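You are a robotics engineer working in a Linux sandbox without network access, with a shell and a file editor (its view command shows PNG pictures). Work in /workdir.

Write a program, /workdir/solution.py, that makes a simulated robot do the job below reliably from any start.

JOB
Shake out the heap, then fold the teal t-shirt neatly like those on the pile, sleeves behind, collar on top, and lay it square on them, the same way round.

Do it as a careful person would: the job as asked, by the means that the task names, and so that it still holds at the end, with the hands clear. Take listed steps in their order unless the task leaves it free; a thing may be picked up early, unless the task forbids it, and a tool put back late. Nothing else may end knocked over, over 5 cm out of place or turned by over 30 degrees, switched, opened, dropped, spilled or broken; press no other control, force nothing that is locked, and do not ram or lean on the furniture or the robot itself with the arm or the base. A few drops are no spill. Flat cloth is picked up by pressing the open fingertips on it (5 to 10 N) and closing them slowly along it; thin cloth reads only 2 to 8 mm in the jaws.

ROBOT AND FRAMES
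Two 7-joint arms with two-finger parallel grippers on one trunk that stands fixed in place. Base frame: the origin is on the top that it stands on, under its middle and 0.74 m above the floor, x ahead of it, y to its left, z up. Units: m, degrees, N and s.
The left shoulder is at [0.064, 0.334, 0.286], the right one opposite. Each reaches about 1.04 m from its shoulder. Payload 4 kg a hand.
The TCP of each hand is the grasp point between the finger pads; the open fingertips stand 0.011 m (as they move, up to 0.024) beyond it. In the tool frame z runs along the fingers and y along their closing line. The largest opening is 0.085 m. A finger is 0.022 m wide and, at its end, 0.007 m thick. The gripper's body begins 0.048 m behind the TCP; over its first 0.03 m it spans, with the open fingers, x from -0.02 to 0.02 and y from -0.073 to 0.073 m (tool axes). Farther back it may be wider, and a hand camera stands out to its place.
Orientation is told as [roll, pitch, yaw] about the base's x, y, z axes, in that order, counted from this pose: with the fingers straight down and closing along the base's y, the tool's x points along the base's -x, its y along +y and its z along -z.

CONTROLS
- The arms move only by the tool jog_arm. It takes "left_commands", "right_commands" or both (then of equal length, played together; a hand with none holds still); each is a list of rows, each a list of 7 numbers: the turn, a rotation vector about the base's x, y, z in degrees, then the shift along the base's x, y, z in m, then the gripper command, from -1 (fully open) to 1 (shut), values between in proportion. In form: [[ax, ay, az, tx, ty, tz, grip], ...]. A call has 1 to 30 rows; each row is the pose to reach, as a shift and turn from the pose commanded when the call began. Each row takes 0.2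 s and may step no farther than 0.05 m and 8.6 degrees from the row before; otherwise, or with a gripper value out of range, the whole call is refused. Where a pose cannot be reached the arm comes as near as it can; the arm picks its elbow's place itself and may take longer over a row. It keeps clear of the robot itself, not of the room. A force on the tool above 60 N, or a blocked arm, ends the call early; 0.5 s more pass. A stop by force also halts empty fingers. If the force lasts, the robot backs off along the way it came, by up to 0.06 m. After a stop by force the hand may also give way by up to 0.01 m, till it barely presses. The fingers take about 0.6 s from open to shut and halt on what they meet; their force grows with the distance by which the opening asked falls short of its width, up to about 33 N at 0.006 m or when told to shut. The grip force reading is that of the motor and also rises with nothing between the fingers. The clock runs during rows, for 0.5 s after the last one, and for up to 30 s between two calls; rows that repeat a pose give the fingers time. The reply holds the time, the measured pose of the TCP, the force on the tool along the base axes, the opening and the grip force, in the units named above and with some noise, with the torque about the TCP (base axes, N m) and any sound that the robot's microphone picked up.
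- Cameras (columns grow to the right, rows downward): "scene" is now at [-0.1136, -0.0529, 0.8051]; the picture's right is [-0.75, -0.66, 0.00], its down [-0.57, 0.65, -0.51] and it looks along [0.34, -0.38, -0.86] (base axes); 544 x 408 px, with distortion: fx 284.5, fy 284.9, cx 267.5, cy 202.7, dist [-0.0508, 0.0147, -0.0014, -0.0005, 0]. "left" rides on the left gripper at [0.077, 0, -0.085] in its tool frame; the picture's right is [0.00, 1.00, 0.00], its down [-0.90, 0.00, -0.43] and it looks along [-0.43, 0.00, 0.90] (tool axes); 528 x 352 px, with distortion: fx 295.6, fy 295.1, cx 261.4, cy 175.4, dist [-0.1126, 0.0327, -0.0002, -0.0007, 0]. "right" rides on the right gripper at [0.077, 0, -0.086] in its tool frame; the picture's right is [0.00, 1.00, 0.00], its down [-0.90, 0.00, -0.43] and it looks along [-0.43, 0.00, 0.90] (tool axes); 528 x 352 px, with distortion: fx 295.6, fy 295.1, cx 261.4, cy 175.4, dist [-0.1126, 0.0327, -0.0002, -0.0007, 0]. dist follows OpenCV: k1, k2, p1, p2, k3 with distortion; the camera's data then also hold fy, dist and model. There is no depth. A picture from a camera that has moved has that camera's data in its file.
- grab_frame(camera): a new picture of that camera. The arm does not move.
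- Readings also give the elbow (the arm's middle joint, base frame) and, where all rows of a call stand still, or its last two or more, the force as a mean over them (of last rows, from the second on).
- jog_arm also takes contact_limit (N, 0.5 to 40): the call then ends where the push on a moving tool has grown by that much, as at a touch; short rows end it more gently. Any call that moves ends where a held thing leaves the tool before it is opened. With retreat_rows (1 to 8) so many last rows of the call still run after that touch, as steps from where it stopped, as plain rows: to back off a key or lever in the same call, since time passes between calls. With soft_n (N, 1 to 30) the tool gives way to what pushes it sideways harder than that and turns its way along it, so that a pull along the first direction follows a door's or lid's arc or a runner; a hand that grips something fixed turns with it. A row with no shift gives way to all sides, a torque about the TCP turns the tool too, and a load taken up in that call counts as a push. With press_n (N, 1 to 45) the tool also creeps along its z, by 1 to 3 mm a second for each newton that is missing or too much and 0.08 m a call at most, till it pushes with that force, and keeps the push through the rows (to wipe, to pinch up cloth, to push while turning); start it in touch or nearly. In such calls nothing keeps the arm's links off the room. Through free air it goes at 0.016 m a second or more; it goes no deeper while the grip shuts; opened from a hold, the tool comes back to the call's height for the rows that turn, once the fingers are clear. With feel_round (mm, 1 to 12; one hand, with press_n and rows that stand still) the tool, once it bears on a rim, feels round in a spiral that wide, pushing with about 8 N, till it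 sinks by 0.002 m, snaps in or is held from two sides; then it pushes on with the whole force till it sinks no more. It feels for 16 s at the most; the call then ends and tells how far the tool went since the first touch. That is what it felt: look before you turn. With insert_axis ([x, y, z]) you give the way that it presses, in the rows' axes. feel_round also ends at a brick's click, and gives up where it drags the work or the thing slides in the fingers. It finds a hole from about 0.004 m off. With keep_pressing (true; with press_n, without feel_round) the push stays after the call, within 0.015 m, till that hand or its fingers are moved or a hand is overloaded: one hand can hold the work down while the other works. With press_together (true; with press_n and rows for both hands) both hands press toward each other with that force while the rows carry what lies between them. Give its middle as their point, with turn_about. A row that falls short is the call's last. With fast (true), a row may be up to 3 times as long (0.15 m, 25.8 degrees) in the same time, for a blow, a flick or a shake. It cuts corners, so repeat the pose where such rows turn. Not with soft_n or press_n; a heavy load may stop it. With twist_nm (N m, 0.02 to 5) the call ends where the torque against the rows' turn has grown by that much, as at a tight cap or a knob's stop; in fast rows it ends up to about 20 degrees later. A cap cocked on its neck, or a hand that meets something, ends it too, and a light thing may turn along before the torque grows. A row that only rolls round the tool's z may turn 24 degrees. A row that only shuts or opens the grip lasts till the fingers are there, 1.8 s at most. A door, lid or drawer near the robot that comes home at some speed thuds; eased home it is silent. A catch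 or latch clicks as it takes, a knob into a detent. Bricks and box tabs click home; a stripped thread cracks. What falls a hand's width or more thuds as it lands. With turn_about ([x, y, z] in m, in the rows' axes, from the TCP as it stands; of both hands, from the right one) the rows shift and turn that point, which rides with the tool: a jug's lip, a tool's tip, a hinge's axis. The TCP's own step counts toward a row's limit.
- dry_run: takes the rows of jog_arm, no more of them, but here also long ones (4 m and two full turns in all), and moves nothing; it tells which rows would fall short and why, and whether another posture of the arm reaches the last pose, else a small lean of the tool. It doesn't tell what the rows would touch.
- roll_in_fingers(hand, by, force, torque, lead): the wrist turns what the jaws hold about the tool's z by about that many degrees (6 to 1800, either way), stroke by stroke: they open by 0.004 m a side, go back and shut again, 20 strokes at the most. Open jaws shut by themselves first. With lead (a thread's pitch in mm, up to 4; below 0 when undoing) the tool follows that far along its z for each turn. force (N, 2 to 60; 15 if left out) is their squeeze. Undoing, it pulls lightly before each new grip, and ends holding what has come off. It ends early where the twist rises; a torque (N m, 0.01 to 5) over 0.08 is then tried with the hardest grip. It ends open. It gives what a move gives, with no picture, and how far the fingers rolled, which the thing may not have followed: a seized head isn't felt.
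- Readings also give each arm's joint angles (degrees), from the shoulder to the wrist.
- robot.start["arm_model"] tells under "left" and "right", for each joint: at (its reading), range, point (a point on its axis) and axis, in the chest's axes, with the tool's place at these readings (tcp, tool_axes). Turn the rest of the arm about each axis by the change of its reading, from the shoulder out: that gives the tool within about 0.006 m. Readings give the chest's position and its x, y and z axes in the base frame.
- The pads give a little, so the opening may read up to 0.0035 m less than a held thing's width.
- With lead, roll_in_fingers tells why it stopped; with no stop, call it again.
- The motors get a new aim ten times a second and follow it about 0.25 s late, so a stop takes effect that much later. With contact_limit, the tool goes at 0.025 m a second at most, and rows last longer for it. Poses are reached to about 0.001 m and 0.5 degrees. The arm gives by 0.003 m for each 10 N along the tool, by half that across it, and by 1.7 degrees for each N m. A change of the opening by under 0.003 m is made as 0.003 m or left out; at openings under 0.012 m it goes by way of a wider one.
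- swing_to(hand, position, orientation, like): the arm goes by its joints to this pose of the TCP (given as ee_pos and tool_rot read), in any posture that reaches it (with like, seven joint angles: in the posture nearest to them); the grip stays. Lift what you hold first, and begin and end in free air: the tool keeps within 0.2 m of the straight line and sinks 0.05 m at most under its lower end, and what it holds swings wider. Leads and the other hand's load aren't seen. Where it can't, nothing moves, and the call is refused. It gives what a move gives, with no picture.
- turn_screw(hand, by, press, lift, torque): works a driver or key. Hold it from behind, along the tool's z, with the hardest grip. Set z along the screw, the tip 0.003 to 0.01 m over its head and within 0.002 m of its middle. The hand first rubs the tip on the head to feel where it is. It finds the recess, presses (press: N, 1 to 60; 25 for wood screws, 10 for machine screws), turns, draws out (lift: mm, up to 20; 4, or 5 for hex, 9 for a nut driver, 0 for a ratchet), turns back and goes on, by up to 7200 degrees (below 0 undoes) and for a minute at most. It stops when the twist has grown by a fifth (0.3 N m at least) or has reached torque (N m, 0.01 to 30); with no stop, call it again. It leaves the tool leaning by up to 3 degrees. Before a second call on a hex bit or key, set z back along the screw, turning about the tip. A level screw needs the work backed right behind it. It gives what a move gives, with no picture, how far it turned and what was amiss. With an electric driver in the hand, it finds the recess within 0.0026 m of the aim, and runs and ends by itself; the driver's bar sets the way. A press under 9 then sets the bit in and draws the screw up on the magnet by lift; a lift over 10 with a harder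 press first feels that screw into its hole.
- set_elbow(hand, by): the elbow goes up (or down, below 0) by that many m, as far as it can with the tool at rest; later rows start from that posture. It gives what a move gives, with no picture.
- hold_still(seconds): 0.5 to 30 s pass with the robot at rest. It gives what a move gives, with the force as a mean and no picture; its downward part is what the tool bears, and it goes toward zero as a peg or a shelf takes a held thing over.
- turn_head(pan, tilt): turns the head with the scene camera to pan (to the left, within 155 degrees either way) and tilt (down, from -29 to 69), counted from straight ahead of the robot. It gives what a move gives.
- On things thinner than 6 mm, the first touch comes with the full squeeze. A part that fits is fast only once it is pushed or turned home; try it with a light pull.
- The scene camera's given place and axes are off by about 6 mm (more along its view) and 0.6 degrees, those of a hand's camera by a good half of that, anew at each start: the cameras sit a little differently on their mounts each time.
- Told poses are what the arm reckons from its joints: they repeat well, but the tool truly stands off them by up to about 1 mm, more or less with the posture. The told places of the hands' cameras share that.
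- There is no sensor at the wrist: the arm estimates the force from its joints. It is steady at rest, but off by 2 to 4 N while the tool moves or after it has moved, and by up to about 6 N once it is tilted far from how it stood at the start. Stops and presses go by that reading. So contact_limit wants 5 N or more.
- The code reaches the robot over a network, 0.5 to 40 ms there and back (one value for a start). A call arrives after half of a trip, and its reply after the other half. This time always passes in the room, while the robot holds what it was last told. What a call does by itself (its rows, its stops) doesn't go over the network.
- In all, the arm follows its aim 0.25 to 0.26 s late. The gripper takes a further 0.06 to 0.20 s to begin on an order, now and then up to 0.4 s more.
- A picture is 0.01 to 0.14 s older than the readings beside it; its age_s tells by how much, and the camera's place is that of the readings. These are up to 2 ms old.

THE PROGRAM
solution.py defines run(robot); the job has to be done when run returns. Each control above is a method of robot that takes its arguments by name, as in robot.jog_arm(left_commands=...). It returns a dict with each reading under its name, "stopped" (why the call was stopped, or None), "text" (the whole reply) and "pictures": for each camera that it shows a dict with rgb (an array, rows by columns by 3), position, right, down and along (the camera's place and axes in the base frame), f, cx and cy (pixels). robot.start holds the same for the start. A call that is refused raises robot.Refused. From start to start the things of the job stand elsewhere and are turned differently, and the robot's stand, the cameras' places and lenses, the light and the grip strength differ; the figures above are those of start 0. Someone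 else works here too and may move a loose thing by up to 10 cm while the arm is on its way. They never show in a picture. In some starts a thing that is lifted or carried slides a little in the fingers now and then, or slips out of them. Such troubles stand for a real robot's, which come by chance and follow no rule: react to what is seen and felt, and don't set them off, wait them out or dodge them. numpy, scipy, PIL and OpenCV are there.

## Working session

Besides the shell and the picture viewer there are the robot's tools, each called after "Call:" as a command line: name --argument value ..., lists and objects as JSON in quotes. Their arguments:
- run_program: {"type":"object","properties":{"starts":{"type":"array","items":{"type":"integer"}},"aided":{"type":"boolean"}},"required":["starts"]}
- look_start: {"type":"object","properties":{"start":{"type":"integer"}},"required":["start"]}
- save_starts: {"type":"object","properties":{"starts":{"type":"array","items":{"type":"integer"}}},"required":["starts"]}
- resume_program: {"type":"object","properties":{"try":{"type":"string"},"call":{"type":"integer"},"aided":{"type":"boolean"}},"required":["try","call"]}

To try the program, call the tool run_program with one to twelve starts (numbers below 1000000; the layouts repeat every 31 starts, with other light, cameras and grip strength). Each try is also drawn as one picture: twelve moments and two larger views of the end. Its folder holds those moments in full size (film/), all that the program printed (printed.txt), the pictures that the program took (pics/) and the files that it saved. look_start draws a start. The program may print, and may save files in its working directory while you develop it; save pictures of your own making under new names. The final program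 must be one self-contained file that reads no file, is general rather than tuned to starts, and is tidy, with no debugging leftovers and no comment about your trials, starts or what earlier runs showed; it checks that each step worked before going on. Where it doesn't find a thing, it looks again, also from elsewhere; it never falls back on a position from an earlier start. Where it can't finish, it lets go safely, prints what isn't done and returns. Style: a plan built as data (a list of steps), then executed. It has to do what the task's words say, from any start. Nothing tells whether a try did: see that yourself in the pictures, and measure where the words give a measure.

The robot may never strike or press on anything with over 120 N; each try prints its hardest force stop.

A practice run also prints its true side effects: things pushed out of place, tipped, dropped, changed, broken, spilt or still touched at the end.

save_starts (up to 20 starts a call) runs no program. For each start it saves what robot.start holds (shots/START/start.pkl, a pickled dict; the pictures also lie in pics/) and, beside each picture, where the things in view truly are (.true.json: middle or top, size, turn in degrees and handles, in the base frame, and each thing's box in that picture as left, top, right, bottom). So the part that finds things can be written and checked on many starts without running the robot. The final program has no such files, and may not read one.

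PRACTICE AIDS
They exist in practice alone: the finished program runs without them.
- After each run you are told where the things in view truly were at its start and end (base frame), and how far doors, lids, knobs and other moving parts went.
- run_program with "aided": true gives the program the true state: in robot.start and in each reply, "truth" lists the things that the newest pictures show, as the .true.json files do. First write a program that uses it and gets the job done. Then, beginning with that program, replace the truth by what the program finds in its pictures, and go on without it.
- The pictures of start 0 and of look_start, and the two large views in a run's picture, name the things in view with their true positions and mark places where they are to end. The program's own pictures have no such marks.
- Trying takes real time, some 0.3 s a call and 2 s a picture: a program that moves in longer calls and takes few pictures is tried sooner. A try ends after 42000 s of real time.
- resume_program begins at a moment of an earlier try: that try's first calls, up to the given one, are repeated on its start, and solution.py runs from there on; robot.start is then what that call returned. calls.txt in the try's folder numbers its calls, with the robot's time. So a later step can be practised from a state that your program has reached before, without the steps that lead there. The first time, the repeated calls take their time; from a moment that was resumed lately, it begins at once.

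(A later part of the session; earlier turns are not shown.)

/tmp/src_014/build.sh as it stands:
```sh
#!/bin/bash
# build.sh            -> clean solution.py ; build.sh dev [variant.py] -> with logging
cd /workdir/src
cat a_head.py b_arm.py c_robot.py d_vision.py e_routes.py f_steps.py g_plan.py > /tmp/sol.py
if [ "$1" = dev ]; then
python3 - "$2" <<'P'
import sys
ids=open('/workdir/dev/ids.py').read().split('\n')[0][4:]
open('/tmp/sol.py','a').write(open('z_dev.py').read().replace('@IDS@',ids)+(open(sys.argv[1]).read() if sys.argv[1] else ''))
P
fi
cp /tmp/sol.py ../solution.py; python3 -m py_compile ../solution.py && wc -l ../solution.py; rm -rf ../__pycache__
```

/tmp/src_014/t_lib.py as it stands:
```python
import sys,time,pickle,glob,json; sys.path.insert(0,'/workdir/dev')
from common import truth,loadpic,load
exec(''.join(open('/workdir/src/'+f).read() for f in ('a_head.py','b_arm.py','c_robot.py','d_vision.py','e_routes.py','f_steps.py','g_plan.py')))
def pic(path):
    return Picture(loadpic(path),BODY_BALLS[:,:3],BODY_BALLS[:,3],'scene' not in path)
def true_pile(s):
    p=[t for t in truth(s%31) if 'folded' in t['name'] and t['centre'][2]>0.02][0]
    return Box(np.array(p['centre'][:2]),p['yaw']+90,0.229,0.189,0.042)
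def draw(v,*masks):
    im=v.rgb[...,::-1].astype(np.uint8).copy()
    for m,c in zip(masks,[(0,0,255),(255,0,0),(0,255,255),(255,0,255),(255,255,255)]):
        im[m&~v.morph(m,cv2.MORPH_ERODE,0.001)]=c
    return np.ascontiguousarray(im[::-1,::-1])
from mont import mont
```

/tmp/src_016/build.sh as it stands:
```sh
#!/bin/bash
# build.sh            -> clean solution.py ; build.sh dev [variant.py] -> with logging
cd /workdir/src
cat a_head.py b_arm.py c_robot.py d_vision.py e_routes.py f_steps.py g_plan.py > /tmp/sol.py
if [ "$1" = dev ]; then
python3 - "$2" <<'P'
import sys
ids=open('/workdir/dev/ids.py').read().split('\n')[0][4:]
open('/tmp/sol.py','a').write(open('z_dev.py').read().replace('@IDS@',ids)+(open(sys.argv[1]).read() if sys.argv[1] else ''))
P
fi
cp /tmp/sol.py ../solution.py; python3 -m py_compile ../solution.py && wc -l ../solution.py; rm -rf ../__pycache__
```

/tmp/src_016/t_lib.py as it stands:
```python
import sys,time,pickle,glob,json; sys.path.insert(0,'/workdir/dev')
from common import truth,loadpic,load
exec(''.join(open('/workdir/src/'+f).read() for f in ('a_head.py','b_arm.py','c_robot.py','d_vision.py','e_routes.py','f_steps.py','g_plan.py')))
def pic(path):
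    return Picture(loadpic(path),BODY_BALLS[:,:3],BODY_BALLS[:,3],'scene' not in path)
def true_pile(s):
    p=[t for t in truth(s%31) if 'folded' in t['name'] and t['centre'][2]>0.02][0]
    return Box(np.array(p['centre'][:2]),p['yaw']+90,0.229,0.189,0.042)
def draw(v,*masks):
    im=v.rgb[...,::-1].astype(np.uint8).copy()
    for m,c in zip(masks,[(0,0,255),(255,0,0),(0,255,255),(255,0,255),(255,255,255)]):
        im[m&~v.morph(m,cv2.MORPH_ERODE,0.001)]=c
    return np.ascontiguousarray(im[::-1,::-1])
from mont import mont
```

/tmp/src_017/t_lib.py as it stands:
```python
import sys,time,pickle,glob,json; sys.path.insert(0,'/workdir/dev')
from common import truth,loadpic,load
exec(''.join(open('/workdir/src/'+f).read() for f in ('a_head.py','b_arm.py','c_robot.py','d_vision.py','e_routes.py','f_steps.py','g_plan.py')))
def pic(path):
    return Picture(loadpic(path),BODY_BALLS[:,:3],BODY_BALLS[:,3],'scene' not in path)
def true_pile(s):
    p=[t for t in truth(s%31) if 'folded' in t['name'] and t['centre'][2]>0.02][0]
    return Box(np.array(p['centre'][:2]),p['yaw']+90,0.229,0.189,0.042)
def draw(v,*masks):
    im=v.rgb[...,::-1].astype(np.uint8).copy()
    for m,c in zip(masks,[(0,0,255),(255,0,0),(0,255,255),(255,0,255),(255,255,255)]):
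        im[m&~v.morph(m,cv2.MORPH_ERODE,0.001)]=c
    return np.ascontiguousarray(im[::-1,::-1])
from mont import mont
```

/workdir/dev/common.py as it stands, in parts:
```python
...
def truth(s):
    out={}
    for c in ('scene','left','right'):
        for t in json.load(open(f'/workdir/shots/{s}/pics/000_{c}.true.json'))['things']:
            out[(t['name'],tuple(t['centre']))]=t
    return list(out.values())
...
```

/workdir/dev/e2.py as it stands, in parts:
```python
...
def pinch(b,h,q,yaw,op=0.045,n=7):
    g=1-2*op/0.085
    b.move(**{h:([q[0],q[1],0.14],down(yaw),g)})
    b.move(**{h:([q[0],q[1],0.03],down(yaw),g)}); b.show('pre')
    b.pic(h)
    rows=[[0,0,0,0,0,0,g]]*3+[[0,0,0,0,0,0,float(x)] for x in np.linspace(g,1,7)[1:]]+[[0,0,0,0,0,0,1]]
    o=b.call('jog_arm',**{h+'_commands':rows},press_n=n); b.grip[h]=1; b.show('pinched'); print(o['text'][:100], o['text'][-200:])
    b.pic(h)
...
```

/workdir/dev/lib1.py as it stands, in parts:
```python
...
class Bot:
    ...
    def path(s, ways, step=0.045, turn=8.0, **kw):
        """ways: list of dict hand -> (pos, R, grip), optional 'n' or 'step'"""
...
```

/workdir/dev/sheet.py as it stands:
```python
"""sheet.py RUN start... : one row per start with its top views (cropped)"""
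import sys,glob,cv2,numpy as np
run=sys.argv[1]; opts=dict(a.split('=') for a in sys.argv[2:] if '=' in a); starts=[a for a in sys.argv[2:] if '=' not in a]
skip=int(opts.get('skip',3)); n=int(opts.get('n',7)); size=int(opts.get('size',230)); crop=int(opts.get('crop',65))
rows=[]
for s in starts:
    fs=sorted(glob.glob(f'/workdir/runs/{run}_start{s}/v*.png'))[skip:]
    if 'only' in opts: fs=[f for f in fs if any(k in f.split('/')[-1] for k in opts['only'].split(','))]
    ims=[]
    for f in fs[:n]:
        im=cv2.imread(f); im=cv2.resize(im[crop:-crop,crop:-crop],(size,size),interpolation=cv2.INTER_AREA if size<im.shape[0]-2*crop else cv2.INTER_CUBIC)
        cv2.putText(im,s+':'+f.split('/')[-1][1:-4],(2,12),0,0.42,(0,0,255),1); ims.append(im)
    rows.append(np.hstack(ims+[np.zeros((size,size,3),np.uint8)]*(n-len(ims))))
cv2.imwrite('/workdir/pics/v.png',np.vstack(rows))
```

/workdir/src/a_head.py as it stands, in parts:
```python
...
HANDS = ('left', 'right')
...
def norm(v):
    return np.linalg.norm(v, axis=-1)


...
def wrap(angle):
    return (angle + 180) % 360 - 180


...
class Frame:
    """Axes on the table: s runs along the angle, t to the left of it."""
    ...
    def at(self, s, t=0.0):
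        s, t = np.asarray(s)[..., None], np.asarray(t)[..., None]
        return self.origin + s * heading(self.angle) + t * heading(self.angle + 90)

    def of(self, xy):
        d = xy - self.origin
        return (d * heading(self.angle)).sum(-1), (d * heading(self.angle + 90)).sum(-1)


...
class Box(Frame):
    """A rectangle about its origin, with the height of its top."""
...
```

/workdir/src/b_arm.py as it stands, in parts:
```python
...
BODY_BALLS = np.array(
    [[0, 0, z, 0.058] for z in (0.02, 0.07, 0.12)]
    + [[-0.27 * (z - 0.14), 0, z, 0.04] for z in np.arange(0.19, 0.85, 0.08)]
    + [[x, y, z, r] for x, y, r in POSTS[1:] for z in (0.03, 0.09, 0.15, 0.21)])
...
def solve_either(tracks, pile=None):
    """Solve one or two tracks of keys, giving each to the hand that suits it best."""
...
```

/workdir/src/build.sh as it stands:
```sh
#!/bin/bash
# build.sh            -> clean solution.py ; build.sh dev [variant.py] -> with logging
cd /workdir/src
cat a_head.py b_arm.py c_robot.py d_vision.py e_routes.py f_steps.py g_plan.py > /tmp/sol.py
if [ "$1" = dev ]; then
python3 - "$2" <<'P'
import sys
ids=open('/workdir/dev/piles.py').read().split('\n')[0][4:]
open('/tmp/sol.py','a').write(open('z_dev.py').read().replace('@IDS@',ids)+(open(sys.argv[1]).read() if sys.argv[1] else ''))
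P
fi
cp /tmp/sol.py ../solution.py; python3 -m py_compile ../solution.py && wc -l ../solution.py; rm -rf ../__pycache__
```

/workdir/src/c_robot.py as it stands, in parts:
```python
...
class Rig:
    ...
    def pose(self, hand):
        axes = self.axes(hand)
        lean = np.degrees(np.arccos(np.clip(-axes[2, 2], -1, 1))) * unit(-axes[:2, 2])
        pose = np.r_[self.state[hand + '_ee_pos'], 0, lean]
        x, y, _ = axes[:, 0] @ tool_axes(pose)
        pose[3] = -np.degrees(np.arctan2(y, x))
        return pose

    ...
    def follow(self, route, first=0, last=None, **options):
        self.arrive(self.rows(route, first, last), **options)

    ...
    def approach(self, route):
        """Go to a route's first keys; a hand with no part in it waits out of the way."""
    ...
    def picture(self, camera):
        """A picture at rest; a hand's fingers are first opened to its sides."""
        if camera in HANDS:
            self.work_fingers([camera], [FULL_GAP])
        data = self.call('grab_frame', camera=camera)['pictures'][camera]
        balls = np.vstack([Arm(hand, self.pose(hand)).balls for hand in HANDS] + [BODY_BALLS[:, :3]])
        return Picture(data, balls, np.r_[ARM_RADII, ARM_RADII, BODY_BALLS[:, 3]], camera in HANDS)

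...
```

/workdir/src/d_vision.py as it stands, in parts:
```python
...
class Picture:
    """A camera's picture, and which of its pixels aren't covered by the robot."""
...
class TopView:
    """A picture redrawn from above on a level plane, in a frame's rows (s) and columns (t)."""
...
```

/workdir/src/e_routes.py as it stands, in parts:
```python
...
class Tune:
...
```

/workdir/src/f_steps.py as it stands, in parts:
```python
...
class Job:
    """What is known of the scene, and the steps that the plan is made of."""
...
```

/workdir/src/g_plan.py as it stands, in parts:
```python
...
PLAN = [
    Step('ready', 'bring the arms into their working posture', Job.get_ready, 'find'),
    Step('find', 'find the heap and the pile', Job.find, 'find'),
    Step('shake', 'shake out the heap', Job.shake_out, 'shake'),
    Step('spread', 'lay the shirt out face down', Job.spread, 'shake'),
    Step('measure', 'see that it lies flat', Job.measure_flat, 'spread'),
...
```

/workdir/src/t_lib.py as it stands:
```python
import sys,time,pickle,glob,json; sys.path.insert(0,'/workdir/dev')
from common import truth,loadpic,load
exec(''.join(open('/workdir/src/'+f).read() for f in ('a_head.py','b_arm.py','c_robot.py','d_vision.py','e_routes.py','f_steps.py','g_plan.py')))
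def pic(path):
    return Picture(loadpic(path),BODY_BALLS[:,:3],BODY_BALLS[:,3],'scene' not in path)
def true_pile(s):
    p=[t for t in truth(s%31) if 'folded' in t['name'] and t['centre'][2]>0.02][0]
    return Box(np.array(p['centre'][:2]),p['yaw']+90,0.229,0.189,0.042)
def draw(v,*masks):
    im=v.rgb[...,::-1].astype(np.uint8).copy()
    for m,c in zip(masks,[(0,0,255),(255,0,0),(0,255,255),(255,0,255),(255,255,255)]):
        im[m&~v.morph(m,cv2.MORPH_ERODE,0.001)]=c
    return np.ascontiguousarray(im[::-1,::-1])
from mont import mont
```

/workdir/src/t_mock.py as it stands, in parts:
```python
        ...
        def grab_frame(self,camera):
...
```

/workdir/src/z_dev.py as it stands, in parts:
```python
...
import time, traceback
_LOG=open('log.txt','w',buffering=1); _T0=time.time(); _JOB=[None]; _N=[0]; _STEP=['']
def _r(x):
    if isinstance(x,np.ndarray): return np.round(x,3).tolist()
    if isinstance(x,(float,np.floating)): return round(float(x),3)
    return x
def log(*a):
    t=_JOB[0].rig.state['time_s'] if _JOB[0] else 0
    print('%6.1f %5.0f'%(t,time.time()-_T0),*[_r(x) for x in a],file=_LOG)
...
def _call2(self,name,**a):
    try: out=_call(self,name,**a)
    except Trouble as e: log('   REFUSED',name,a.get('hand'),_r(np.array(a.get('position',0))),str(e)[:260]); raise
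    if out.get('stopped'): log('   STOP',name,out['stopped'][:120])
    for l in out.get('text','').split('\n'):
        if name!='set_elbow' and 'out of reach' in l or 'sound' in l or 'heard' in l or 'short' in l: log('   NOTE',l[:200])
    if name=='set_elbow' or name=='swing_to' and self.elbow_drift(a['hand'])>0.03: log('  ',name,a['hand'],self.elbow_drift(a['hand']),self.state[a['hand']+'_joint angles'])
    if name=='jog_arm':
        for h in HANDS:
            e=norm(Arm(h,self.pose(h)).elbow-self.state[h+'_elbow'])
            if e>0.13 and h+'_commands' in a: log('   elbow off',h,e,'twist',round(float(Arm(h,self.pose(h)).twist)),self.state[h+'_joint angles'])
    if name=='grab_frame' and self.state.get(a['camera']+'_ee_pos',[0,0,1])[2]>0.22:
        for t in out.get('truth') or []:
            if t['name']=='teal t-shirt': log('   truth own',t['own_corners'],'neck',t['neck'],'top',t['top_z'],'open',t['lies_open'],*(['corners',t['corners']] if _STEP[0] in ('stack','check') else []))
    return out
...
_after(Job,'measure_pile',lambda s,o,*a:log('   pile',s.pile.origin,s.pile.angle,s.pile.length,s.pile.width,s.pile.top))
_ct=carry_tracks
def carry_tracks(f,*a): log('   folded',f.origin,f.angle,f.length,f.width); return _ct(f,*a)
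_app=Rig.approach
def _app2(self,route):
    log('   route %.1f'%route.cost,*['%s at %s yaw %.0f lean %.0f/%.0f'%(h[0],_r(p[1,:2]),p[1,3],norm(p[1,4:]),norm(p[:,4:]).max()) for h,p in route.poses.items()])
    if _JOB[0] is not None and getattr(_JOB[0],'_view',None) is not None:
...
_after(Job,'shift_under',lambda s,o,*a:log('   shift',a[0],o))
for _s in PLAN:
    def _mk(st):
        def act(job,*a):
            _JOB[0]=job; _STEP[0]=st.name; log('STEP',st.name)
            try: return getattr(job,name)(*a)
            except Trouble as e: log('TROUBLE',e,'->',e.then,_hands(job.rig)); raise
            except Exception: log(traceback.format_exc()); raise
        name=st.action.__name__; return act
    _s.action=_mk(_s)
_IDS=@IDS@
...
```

View /workdir/pics/v.png

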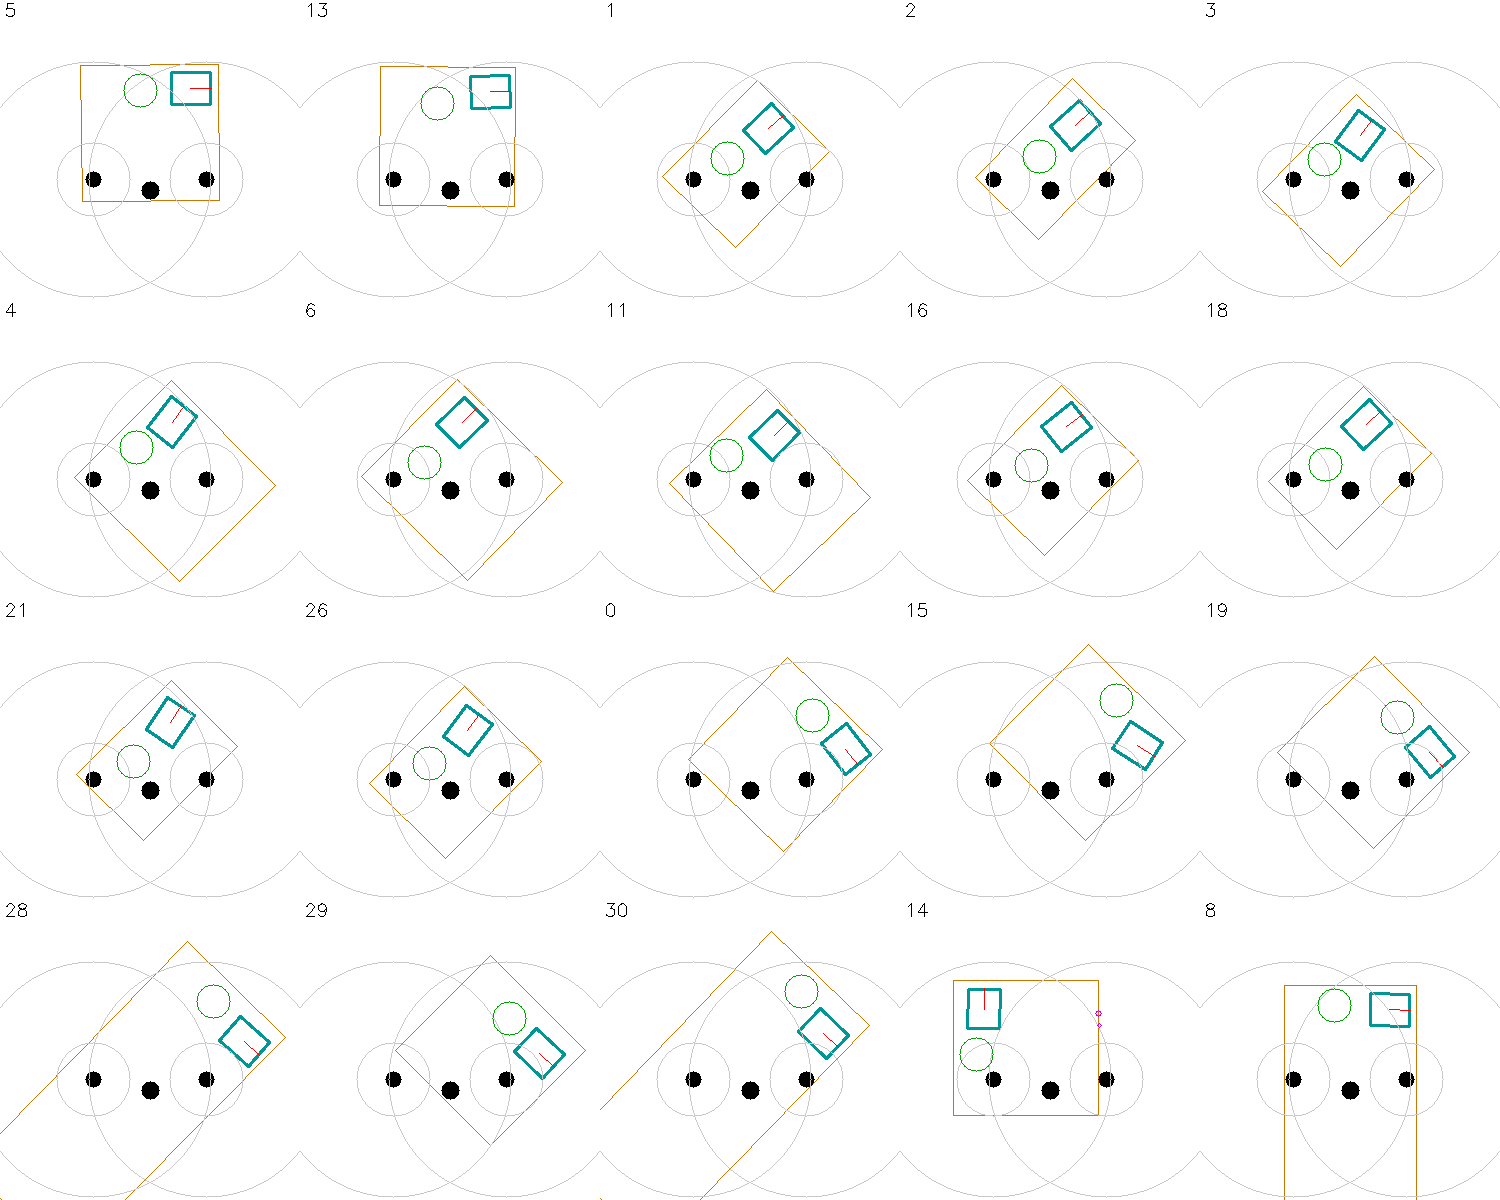

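```bash
cd /workdir/src; python3 - <<'E'
s=open('z_dev.py').read()
s=s.replace("_ct=carry_tracks\ndef carry_tracks(f,*a): log('   folded',f.origin,f.angle,f.length,f.width); return _ct(f,*a)\n",
"_ct=carry_tracks\ndef carry_tracks(f,*a):\n    if _STEP[0]!='find': log('   folded',f.origin,f.angle,f.length,f.width)\n    return _ct(f,*a)\n")
s=s.replace("    if out.get('stopped'): log(","    _CALLS[0]+=1\n    if out.get('stopped'): log(")
s=s.replace("_N=[0]; _STEP=['']","_N=[0]; _STEP=['']; _CALLS=[0]; _RESUME=[None]")
s=s.replace("_JOB[0]=job; _STEP[0]=st.name; log('STEP',st.name)\n",
"""_JOB[0]=job
            if _RESUME[0]:
                if _RESUME[0][1]!=st.name: return None
                _RESUME[0][0](job); _RESUME[0]=None
            _STEP[0]=st.name; log('STEP',st.name,'after call',_CALLS[0]); _dump(job,'state_%03d.pkl'%_CALLS[0])
""")
s=s.replace("for _s in PLAN:","""import pickle,dataclasses
def _pack(x):
    if dataclasses.is_dataclass(x): return ('DC',type(x).__name__,{k:_pack(v) for k,v in vars(x).items()})
    if isinstance(x,TopView): return ('TV',{k:v for k,v in x.picture.data.items()},x.picture.clear>0,_pack(x.frame),x.height,-x.ticks[0],x.cell)
    if isinstance(x,dict): return {k:_pack(v) for k,v in x.items()}
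    return x
def _unpack(x):
    if isinstance(x,tuple) and x and isinstance(x[0],str) and x[0]=='DC':
        c=globals()[x[1]]; names={f.name for f in dataclasses.fields(c)}; return c(**{k:_unpack(v) for k,v in x[2].items() if k in names})
    if isinstance(x,tuple) and x and isinstance(x[0],str) and x[0]=='TV':
        p=Picture(x[1],BODY_BALLS[:1,:3],[0],False); p.clear=x[2].astype(np.float32); return TopView(p,_unpack(x[3]),x[4],x[5],x[6])
    if isinstance(x,dict): return {k:_unpack(v) for k,v in x.items()}
    return x
def _dump(job,name):
    pickle.dump(_pack({k:v for k,v in vars(job).items() if k not in ('rig','_view')}),open(name,'wb'))
def resume(run,call,step,**over):
    def load(job):
        vars(job).update(_unpack(pickle.load(open('/workdir/runs/%s/state_%03d.pkl'%(run,call),'rb')))); vars(job).update(over); job.rig.pile=job.pile; _CALLS[0]=call
    _RESUME[0]=(load,step)
def _trace(rig,tag):
    out=rig.robot.grab_frame(camera='scene'); _CALLS[0]+=1; _N[0]+=1
    cv2.imwrite('s%02d_%s.png'%(_N[0],tag),np.array(out['pictures']['scene']['rgb'])[...,::-1])
    t=[t for t in out.get('truth') or [] if t['name']=='teal t-shirt']
    log('   trace',tag,*[(h[0],_r(rig.pose(h)[:3]),_r(rig.pose(h)[3:].round())) for h in HANDS],*[(k,t[0][k]) for k in ('centre','neck','corners') if t])
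for _s in PLAN:""")
open('z_dev.py','w').write(s)
E
cat > v7.py <<'E'
def _load(job):
    job.pile=job.rig.pile=Box(np.array([0.575,-0.23]),-89.017,0.222,0.186,0.041); job.flat=Frame(np.array([0.168,-0.092]),36.0)
_RESUME[0]=(_load,'stack')
Tune.carry_inset,Tune.carry_gap=0.025,0.08
def _stack(self):
    route=solve_either(carry_tracks(Box(np.array([0.44,0.105]),43.476,0.211,0.194),self.pile),self.pile)
    self.rig.approach(route); self.rig.pinch(route)
    for i in range(2,len(route.poses['left'])):
        self.rig.follow(route,i,i+1); _trace(self.rig,'k%d'%i)
Job.lay_on_pile=_stack
E
./build.sh dev v7.py
```

```text
1616 ../solution.py
```

Call:
resume_program --try "018_start106" --call 87 --aided true

```text
start 106: the program ran to its end; ended at 299 s after 38 calls; force stops 0; side effects: none; picture: runs/019_start106/film.png
truly, at the start (base frame, m): teal t-shirt middle [0.509, 0.074, 0.031], its own corners (two of the hem, then the upper outer ends) [[0.5, 0.151, 0.001], [0.511, 0.079, 0.002], [0.409, 0.02, 0.001], [0.583, 0.13, 0.001]], the middle of its top edge [0.488, -0.012, 0.005], 20% lying open; folded teal t-shirt middle [0.578, -0.238, 0.031], turned -179.0 degrees; folded teal t-shirt middle [0.569, -0.237, 0.01], turned 178.0 degrees
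truly, at the end (base frame, m): teal t-shirt middle [0.596, -0.22, 0.056], its own corners (two of the hem, then the upper outer ends) [[0.629, -0.323, 0.045], [0.544, -0.293, 0.047], [0.599, -0.209, 0.047], [0.614, -0.202, 0.046]], the middle of its top edge [0.569, -0.328, 0.047], 28% lying open; folded teal t-shirt middle [0.578, -0.238, 0.031], turned -179.0 degrees; folded teal t-shirt middle [0.569, -0.237, 0.01], turned 178.0 degrees
```

```bash
cd /workdir; cut -c14-330 runs/019_start106/log.txt; python3 - <<'E'
import cv2,glob,numpy as np
fs=sorted(glob.glob('/workdir/runs/019_start106/s*.png'))
ims=[cv2.resize(cv2.imread(f)[0:260,140:480],None,fx=1.1,fy=1.1) for f in fs[1:13]]
ims+=[ims[0]*0]*(-len(ims)%4)
cv2.imwrite('/workdir/pics/v.png',np.vstack([np.hstack(ims[i:i+4]) for i in range(0,len(ims),4)]))
E
```

```text
STEP stack after call 0
   folded [0.44, 0.105] 43.476 0.211 0.194
   route 27.6 l at [0.444, 0.2] yaw 133 lean 12/37 r at [0.535, 0.104] yaw 133 lean 18/48
   pinched l w0.0058 g24 z0.033 F[0.0, 0.3, 8.0] r w0.0086 g32 z0.034 F[-0.4, -0.8, 5.1]
   trace k2 ('l', [0.398, 0.161, 0.071], [133.0, 1.0, 22.0]) ('r', [0.492, 0.061, 0.069], [134.0, 15.0, -16.0]) ('centre', [0.416, 0.077, 0.023]) ('neck', [0.461, 0.112, 0.057]) ('corners', [[0.429, -0.043, 0.023], [0.521, 0.056, 0.058], [0.395, 0.18, 0.021], [0.295, 0.089, 0.024]])
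   trace k3 ('l', [0.35, 0.113, 0.145], [134.0, 10.0, 34.0]) ('r', [0.444, 0.014, 0.143], [133.0, 8.0, -8.0]) ('centre', [0.387, 0.044, 0.065]) ('neck', [0.413, 0.061, 0.13]) ('corners', [[0.41, -0.063, 0.021], [0.475, 0.022, 0.114], [0.357, 0.127, 0.12], [0.286, 0.078, 0.016]])
   trace k4 ('l', [0.341, 0.105, 0.244], [133.0, 10.0, 34.0]) ('r', [0.434, 0.007, 0.245], [134.0, 0.0, -11.0]) ('centre', [0.384, 0.04, 0.162]) ('neck', [0.404, 0.054, 0.232]) ('corners', [[0.412, -0.063, 0.114], [0.468, 0.017, 0.219], [0.349, 0.119, 0.219], [0.289, 0.078, 0.125]])
   trace k5 ('l', [0.421, 0.075, 0.244], [100.0, -4.0, 22.0]) ('r', [0.448, -0.058, 0.245], [100.0, -13.0, -18.0]) ('centre', [0.438, 0.001, 0.159]) ('neck', [0.451, -0.002, 0.238]) ('corners', [[0.406, -0.093, 0.107], [0.485, -0.067, 0.223], [0.448, 0.088, 0.143], [0.387, 0.082, 0.137]])
   trace k6 ('l', [0.507, 0.024, 0.246], [68.0, -9.0, 21.0]) ('r', [0.454, -0.102, 0.245], [67.0, -28.0, -21.0]) ('centre', [0.487, -0.039, 0.161]) ('neck', [0.493, -0.055, 0.243]) ('corners', [[0.46, -0.134, 0.236], [0.542, 0.029, 0.145], [0.487, 0.053, 0.106], [0.406, -0.083, 0.108]])
   trace k7 ('l', [0.582, -0.048, 0.244], [34.0, -12.0, 18.0]) ('r', [0.47, -0.123, 0.245], [34.0, -29.0, -20.0]) ('centre', [0.533, -0.081, 0.162]) ('neck', [0.529, -0.103, 0.238]) ('corners', [[0.459, -0.15, 0.229], [0.62, -0.058, 0.148], [0.589, -0.004, 0.11], [0.443, -0.067, 0.108]])
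   elbow off left 0.139 twist 38 [10.2, 51.1, -51.1, 65.3, 36.0, 44.6, -56.2]
   trace k8 ('l', [0.64, -0.132, 0.246], [1.0, -18.0, 30.0]) ('r', [0.508, -0.134, 0.245], [1.0, -30.0, -18.0]) ('centre', [0.586, -0.129, 0.166]) ('neck', [0.567, -0.145, 0.236]) ('corners', [[0.67, -0.165, 0.158], [0.683, -0.102, 0.12], [0.51, -0.072, 0.105], [0.482, -0.148, 0.228]])
   elbow off left 0.143 twist 37 [9.7, 53.9, -48.1, 70.9, 37.5, 36.4, -57.2]
   trace k9 ('l', [0.64, -0.129, 0.189], [1.0, -18.0, 30.0]) ('r', [0.506, -0.131, 0.19], [1.0, -30.0, -18.0]) ('centre', [0.585, -0.127, 0.111]) ('neck', [0.565, -0.141, 0.181]) ('corners', [[0.681, -0.156, 0.062], [0.683, -0.1, 0.086], [0.504, -0.074, 0.07], [0.48, -0.145, 0.172]])
   elbow off left 0.133 twist 40 [15.9, 57.3, -46.4, 64.6, 39.7, 38.2, -60.1]
   trace k10 ('l', [0.642, -0.172, 0.175], [1.0, -18.0, 30.0]) ('r', [0.506, -0.176, 0.175], [1.0, -30.0, -18.0]) ('centre', [0.586, -0.155, 0.1]) ('neck', [0.567, -0.184, 0.167]) ('corners', [[0.674, -0.198, 0.134], [0.687, -0.108, 0.055], [0.501, -0.084, 0.053], [0.481, -0.19, 0.157]])
   elbow off right 0.183 twist -1 [-46.1, 38.4, -57.6, 131.0, -44.8, -7.5, 51.1]
   trace k11 ('l', [0.643, -0.226, 0.144], [1.0, -18.0, 22.0]) ('r', [0.507, -0.229, 0.143], [1.0, -30.0, -26.0]) ('centre', [0.588, -0.187, 0.083]) ('neck', [0.567, -0.236, 0.134]) ('corners', [[0.659, -0.259, 0.137], [0.691, -0.125, 0.065], [0.503, -0.098, 0.055], [0.482, -0.242, 0.123]])
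   elbow off right 0.246 twist 10 [-57.8, 55.0, -60.3, 129.6, -34.6, -5.9, 56.8]
   trace k12 ('l', [0.643, -0.258, 0.106], [1.0, -25.0, 27.0]) ('r', [0.508, -0.26, 0.106], [1.0, -30.0, -34.0]) ('centre', [0.592, -0.207, 0.065]) ('neck', [0.569, -0.266, 0.098]) ('corners', [[0.66, -0.291, 0.103], [0.698, -0.147, 0.043], [0.508, -0.11, 0.066], [0.484, -0.27, 0.094]])
   elbow off right 0.263 twist 15 [-60.4, 61.2, -59.1, 128.0, -31.1, -3.7, 59.5]
   trace k13 ('l', [0.643, -0.265, 0.085], [1.0, -25.0, 23.0]) ('r', [0.508, -0.268, 0.086], [1.0, -30.0, -38.0]) ('centre', [0.592, -0.211, 0.058]) ('neck', [0.569, -0.272, 0.078]) ('corners', [[0.661, -0.297, 0.08], [0.698, -0.149, 0.041], [0.508, -0.116, 0.069], [0.484, -0.278, 0.074]])
   elbow off right 0.265 twist 16 [-60.9, 61.9, -59.2, 128.3, -30.7, -3.3, 59.5]
   trace k14 ('l', [0.648, -0.264, 0.087], [1.0, -26.0, 23.0]) ('r', [0.504, -0.266, 0.086], [1.0, -29.0, -39.0]) ('centre', [0.595, -0.209, 0.057]) ('neck', [0.566, -0.28, 0.073]) ('corners', [[0.661, -0.309, 0.07], [0.699, -0.147, 0.044], [0.509, -0.112, 0.064], [0.485, -0.276, 0.074]])
   elbow off right 0.248 twist 21 [-63.7, 59.8, -56.8, 126.1, -29.2, 2.0, 60.2]
   trace k15 ('l', [0.644, -0.295, 0.085], [1.0, -26.0, 23.0]) ('r', [0.507, -0.298, 0.086], [1.0, -30.0, -38.0]) ('centre', [0.596, -0.222, 0.056]) ('neck', [0.563, -0.309, 0.061]) ('corners', [[0.662, -0.344, 0.044], [0.704, -0.158, 0.043], [0.513, -0.124, 0.069], [0.491, -0.298, 0.076]])
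   elbow off right 0.176 twist 21 [-69.1, 35.1, -61.3, 120.1, -33.8, 26.2, 47.6]
   trace k16 ('l', [0.644, -0.296, 0.226], [1.0, -25.0, 23.0]) ('r', [0.508, -0.298, 0.226], [1.0, -30.0, -38.0]) ('centre', [0.596, -0.22, 0.056]) ('neck', [0.569, -0.328, 0.047]) ('corners', [[0.664, -0.343, 0.054], [0.702, -0.157, 0.036], [0.512, -0.12, 0.073], [0.491, -0.304, 0.057]])
STEP check after call 34
   truth own [[0.629, -0.323, 0.045], [0.544, -0.293, 0.047], [0.599, -0.209, 0.047], [0.614, -0.202, 0.046]] neck [0.569, -0.328, 0.047] top 0.083 open 0.28 corners [[0.664, -0.343, 0.054], [0.702, -0.157, 0.036], [0.512, -0.12, 0.073], [0.491, -0.304, 0.057]]
   look v16_check.png right eye [0.574, -0.23, 0.441]
END
```

View /workdir/pics/v.png

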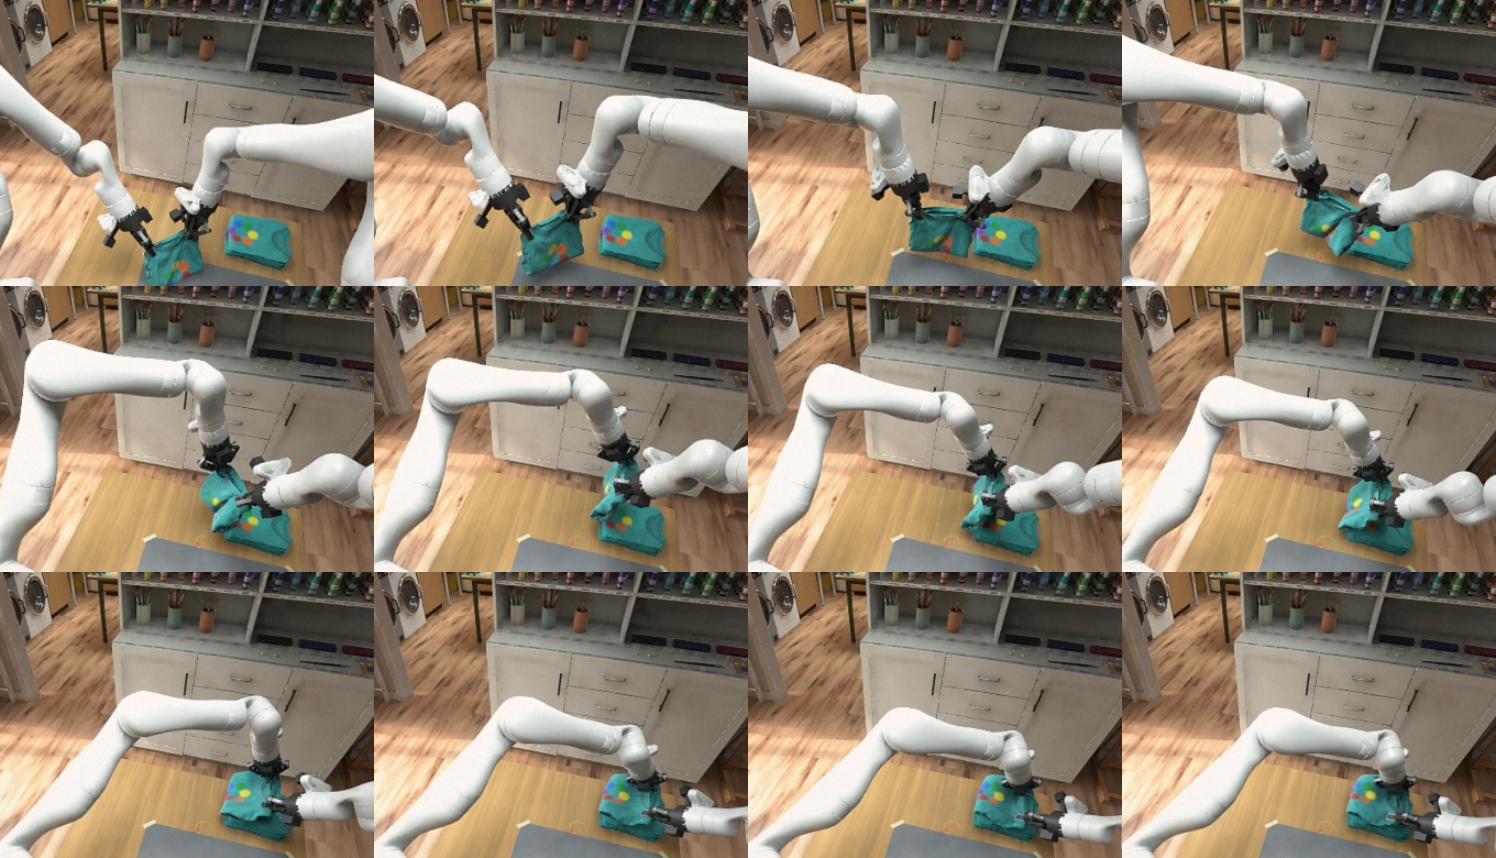

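```bash
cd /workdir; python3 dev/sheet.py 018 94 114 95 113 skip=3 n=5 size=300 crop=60
```

```text
(no output)
```

View /workdir/pics/v.png

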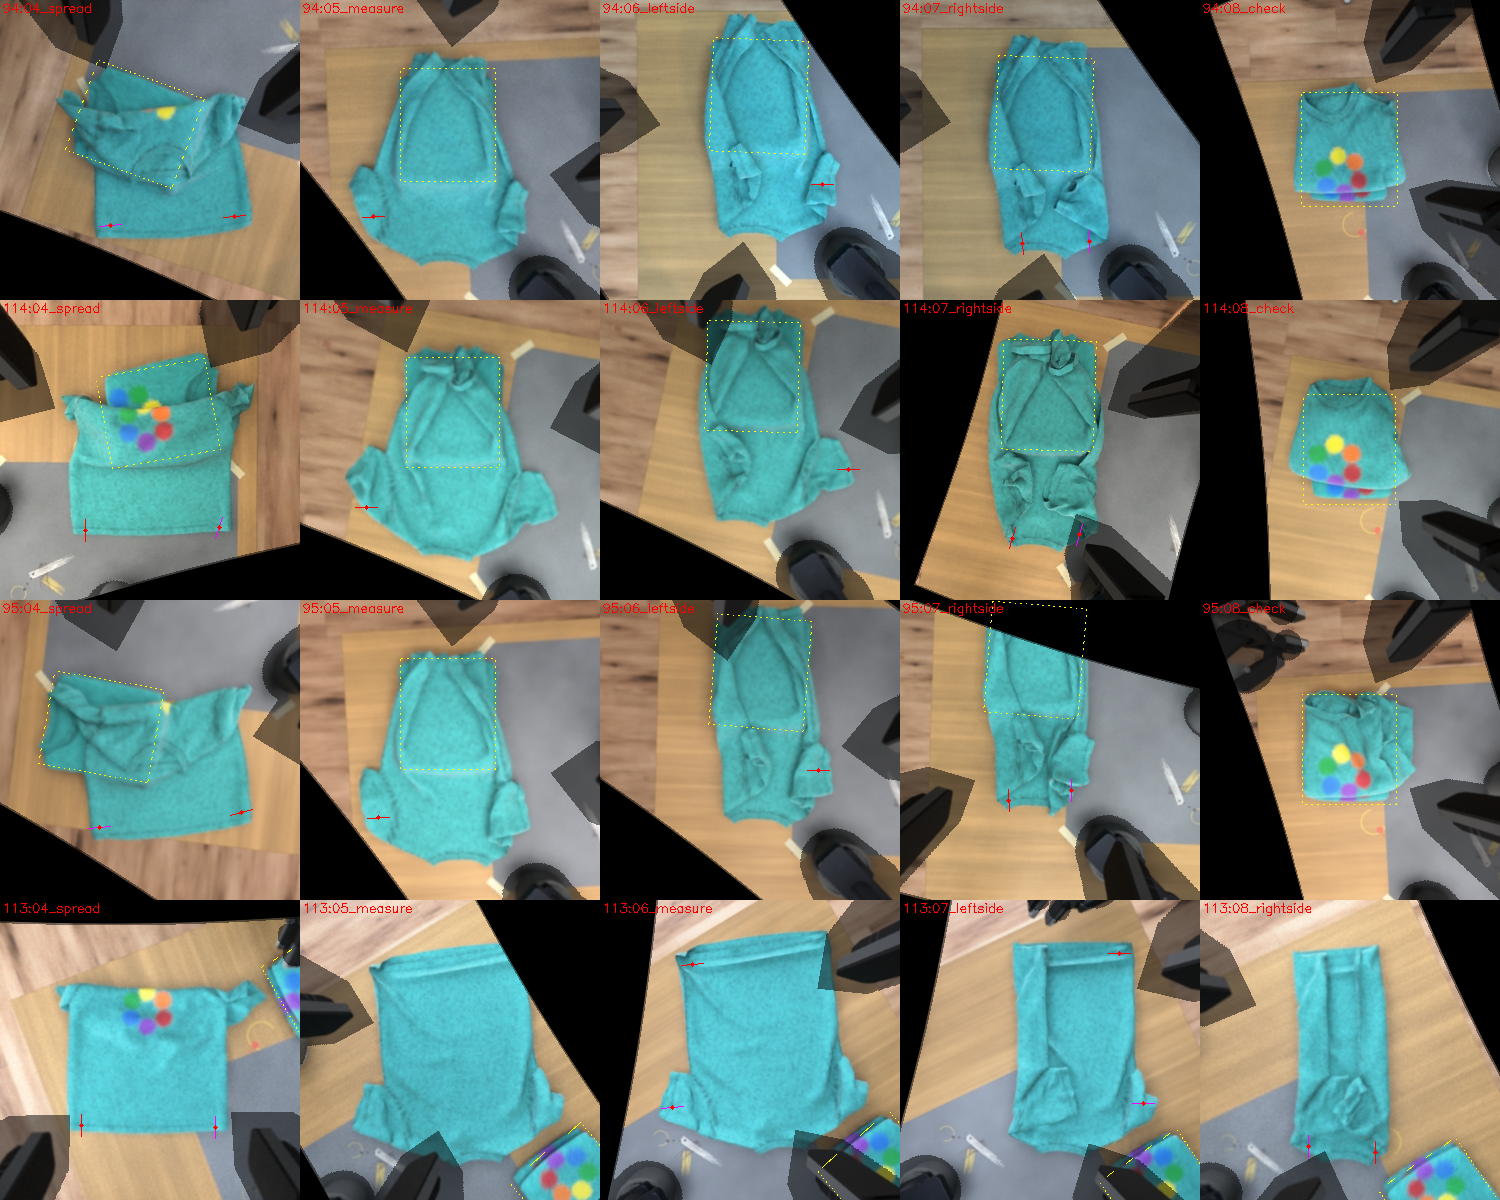

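```bash
cd /workdir; python3 - <<'E'
import glob
B=(1,2,3,4,6,11,16,18,21,26)
print([d.split('/')[-1] for d in sorted(glob.glob('runs/01[4-7]*')) if int(d.split('start')[1])%31 in B])
E
python3 dev/sheet.py 017 63 78 83 88 only=measure,side,check skip=0 n=5 size=300 crop=60
```

```text
['014_start1', '014_start4', '015_start32', '015_start34', '015_start35', '015_start42', '015_start47', '015_start49', '016_start32', '016_start34', '016_start42', '016_start47', '017_start63', '017_start78', '017_start83', '017_start88']
```

View /workdir/pics/v.png

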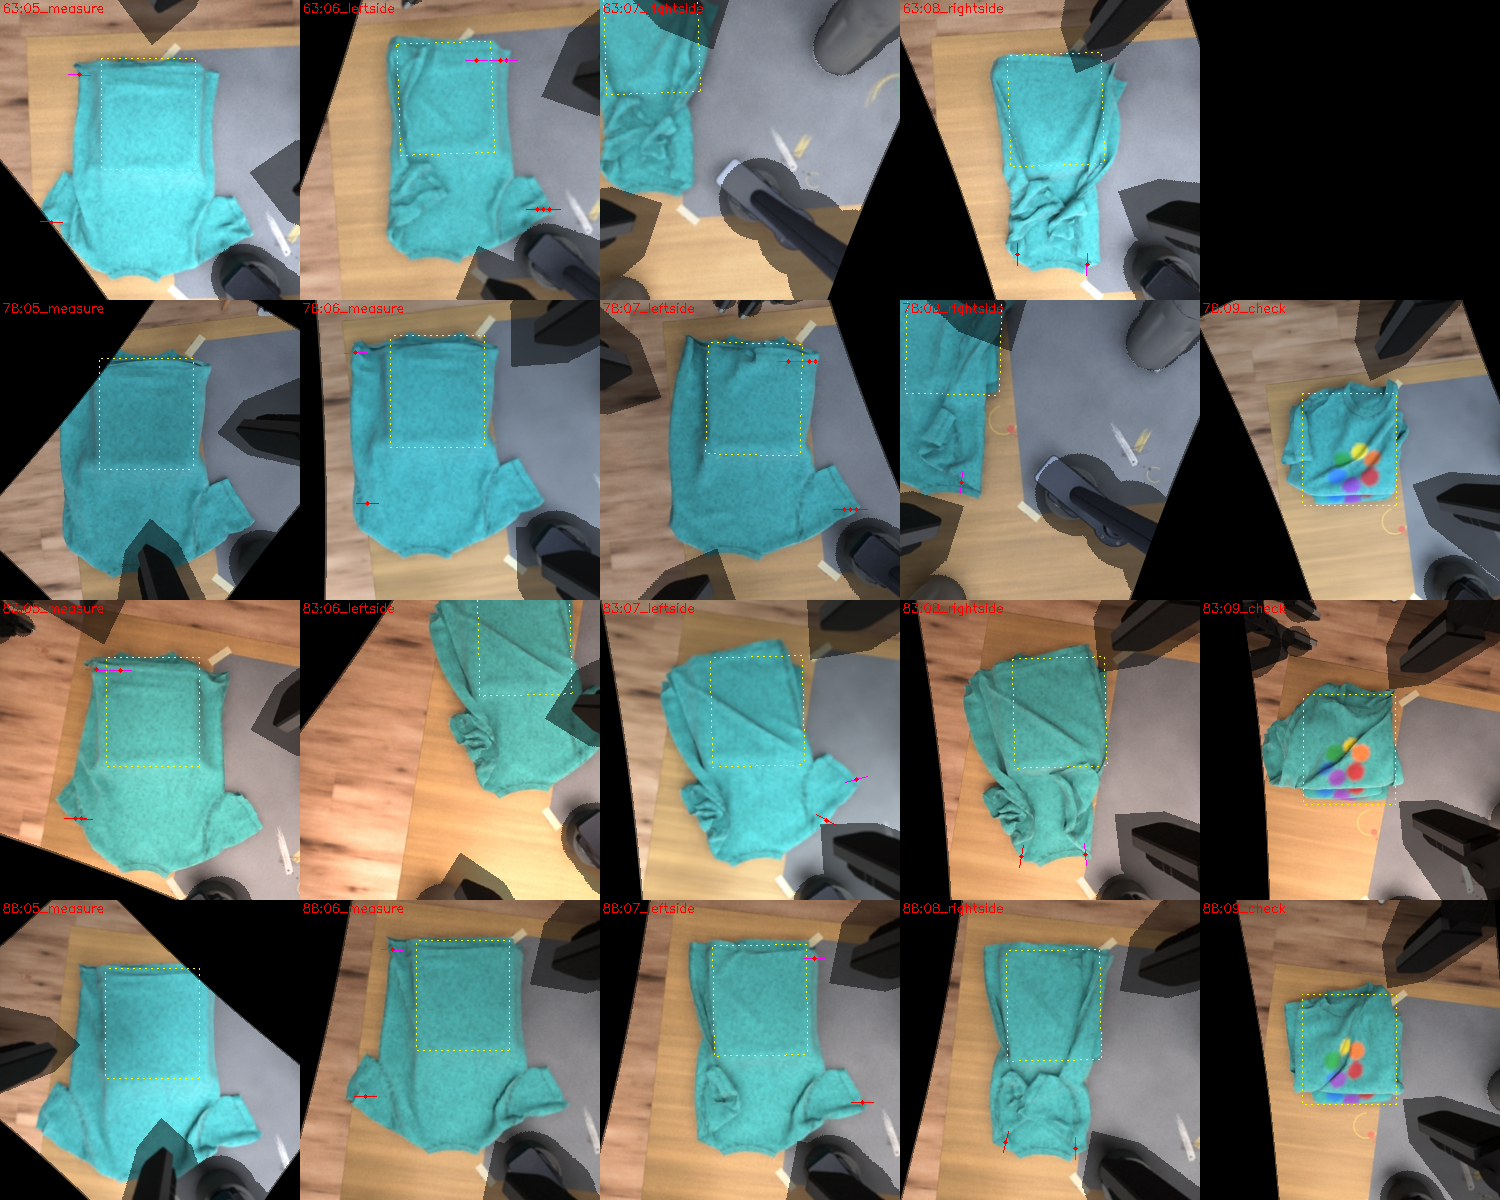

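```bash
cd /workdir/src; cat > /tmp/uv.py <<'E'
import sys; sys.path.insert(0,'/workdir/src')
from t_lib import *
T=pickle.load(open('/workdir/dev/tables.pkl','rb'))
for s in (3,11,26,2,1,16,18,21,4,6,0,15,19,28,29,30,14,5,8,13):
    th,lo,hi=T[s]; f=Frame(np.zeros(2),np.degrees(th)); tb=Box(f.at(*((lo+hi)/2)),f.angle,*(hi-lo)); p=true_pile(s)
    cs=[tb.at(i*tb.length/2,j*tb.width/2) for i in (1,-1) for j in (1,-1)]; c=min(cs,key=lambda c:norm(c-p.origin))
    a=min((tb.angle+90*k for k in range(4)),key=lambda a:abs(wrap(a-p.angle))); F=Frame(c,a+180)
    heap=[t for t in truth(s) if t['name']=='teal t-shirt'][0]['centre'][:2]
    r=lambda xy:np.round(F.of(np.array(xy)),2).tolist()
    print(s,'ang %.0f pile %+.0f'%(wrap(a),wrap(p.angle-a)),r(p.origin),'heap',r(heap),'mast',r([0,0]),'R',r([0.06,-0.33]),'L',r([0.06,0.33]))
E
python3 /tmp/uv.py; python3 -c "
import json;print(json.dumps([t for t in json.load(open('/workdir/shots/1/pics/'+[f for f in __import__('os').listdir('/workdir/shots/1/pics') if 'scene.true' in f][0])) ] )[:1500])"
```

```text
3 ang -44 pile +8 [0.16, 0.18] heap [0.41, 0.13] mast [0.43, 0.36] R [0.16, 0.56] L [0.62, 0.08]
11 ang -46 pile +1 [0.15, 0.23] heap [0.44, 0.12] mast [0.48, 0.36] R [0.2, 0.54] L [0.68, 0.08]
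26 ang -44 pile +8 [0.17, 0.2] heap [0.47, 0.17] mast [0.5, 0.37] R [0.22, 0.56] L [0.68, 0.09]
2 ang -44 pile -4 [0.18, 0.2] heap [0.46, 0.18] mast [0.56, 0.36] R [0.29, 0.56] L [0.75, 0.09]
1 ang -44 pile -2 [0.16, 0.25] heap [0.45, 0.2] mast [0.49, 0.42] R [0.22, 0.61] L [0.68, 0.14]
16 ang -44 pile -8 [0.15, 0.19] heap [0.46, 0.21] mast [0.49, 0.38] R [0.21, 0.58] L [0.68, 0.11]
18 ang -45 pile -2 [0.15, 0.17] heap [0.48, 0.17] mast [0.49, 0.38] R [0.21, 0.57] L [0.68, 0.1]
21 ang -45 pile +11 [0.18, 0.17] heap [0.5, 0.18] mast [0.54, 0.37] R [0.27, 0.56] L [0.73, 0.09]
4 ang -45 pile +7 [0.17, 0.17] heap [0.42, 0.13] mast [0.54, 0.36] R [0.27, 0.55] L [0.73, 0.09]
6 ang -44 pile -2 [0.16, 0.2] heap [0.49, 0.21] mast [0.5, 0.42] R [0.22, 0.62] L [0.68, 0.15]
0 ang -134 pile -8 [0.16, 0.15] heap [0.44, 0.14] mast [0.4, 0.71] R [0.2, 0.44] L [0.68, 0.9]
15 ang -135 pile +12 [0.17, 0.22] heap [0.45, 0.12] mast [0.36, 0.77] R [0.17, 0.49] L [0.63, 0.96]
19 ang -135 pile -4 [0.17, 0.17] heap [0.44, 0.16] mast [0.34, 0.66] R [0.15, 0.38] L [0.62, 0.85]
28 ang -134 pile +2 [0.16, 0.19] heap [0.45, 0.15] mast [0.35, 0.78] R [0.16, 0.51] L [0.63, 0.97]
29 ang -135 pile +2 [0.18, 0.2] heap [0.45, 0.18] mast [0.4, 0.73] R [0.21, 0.45] L [0.68, 0.92]
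30 ang -134 pile +0 [0.16, 0.22] heap [0.42, 0.13] mast [0.24, 0.76] R [0.04, 0.49] L [0.52, 0.95]
14 ang 0 pile -1 [0.17, 0.18] heap [0.44, 0.14] mast [0.64, 0.57] R [0.58, 0.9] L [0.58, 0.24]
5 ang -90 pile -0 [0.16, 0.14] heap [0.46, 0.15] mast [0.41, 0.74] R [0.08, 0.68] L [0.74, 0.67]
8 ang -90 pile -1 [0.16, 0.14] heap [0.48, 0.12] mast [0.39, 0.62] R [0.06, 0.56] L [0.72, 0.56]
13 ang -90 pile +2 [0.15, 0.14] heap [0.46, 0.22] mast [0.38, 0.72] R [0.05, 0.66] L [0.71, 0.67]
["time_s", "things"]
```

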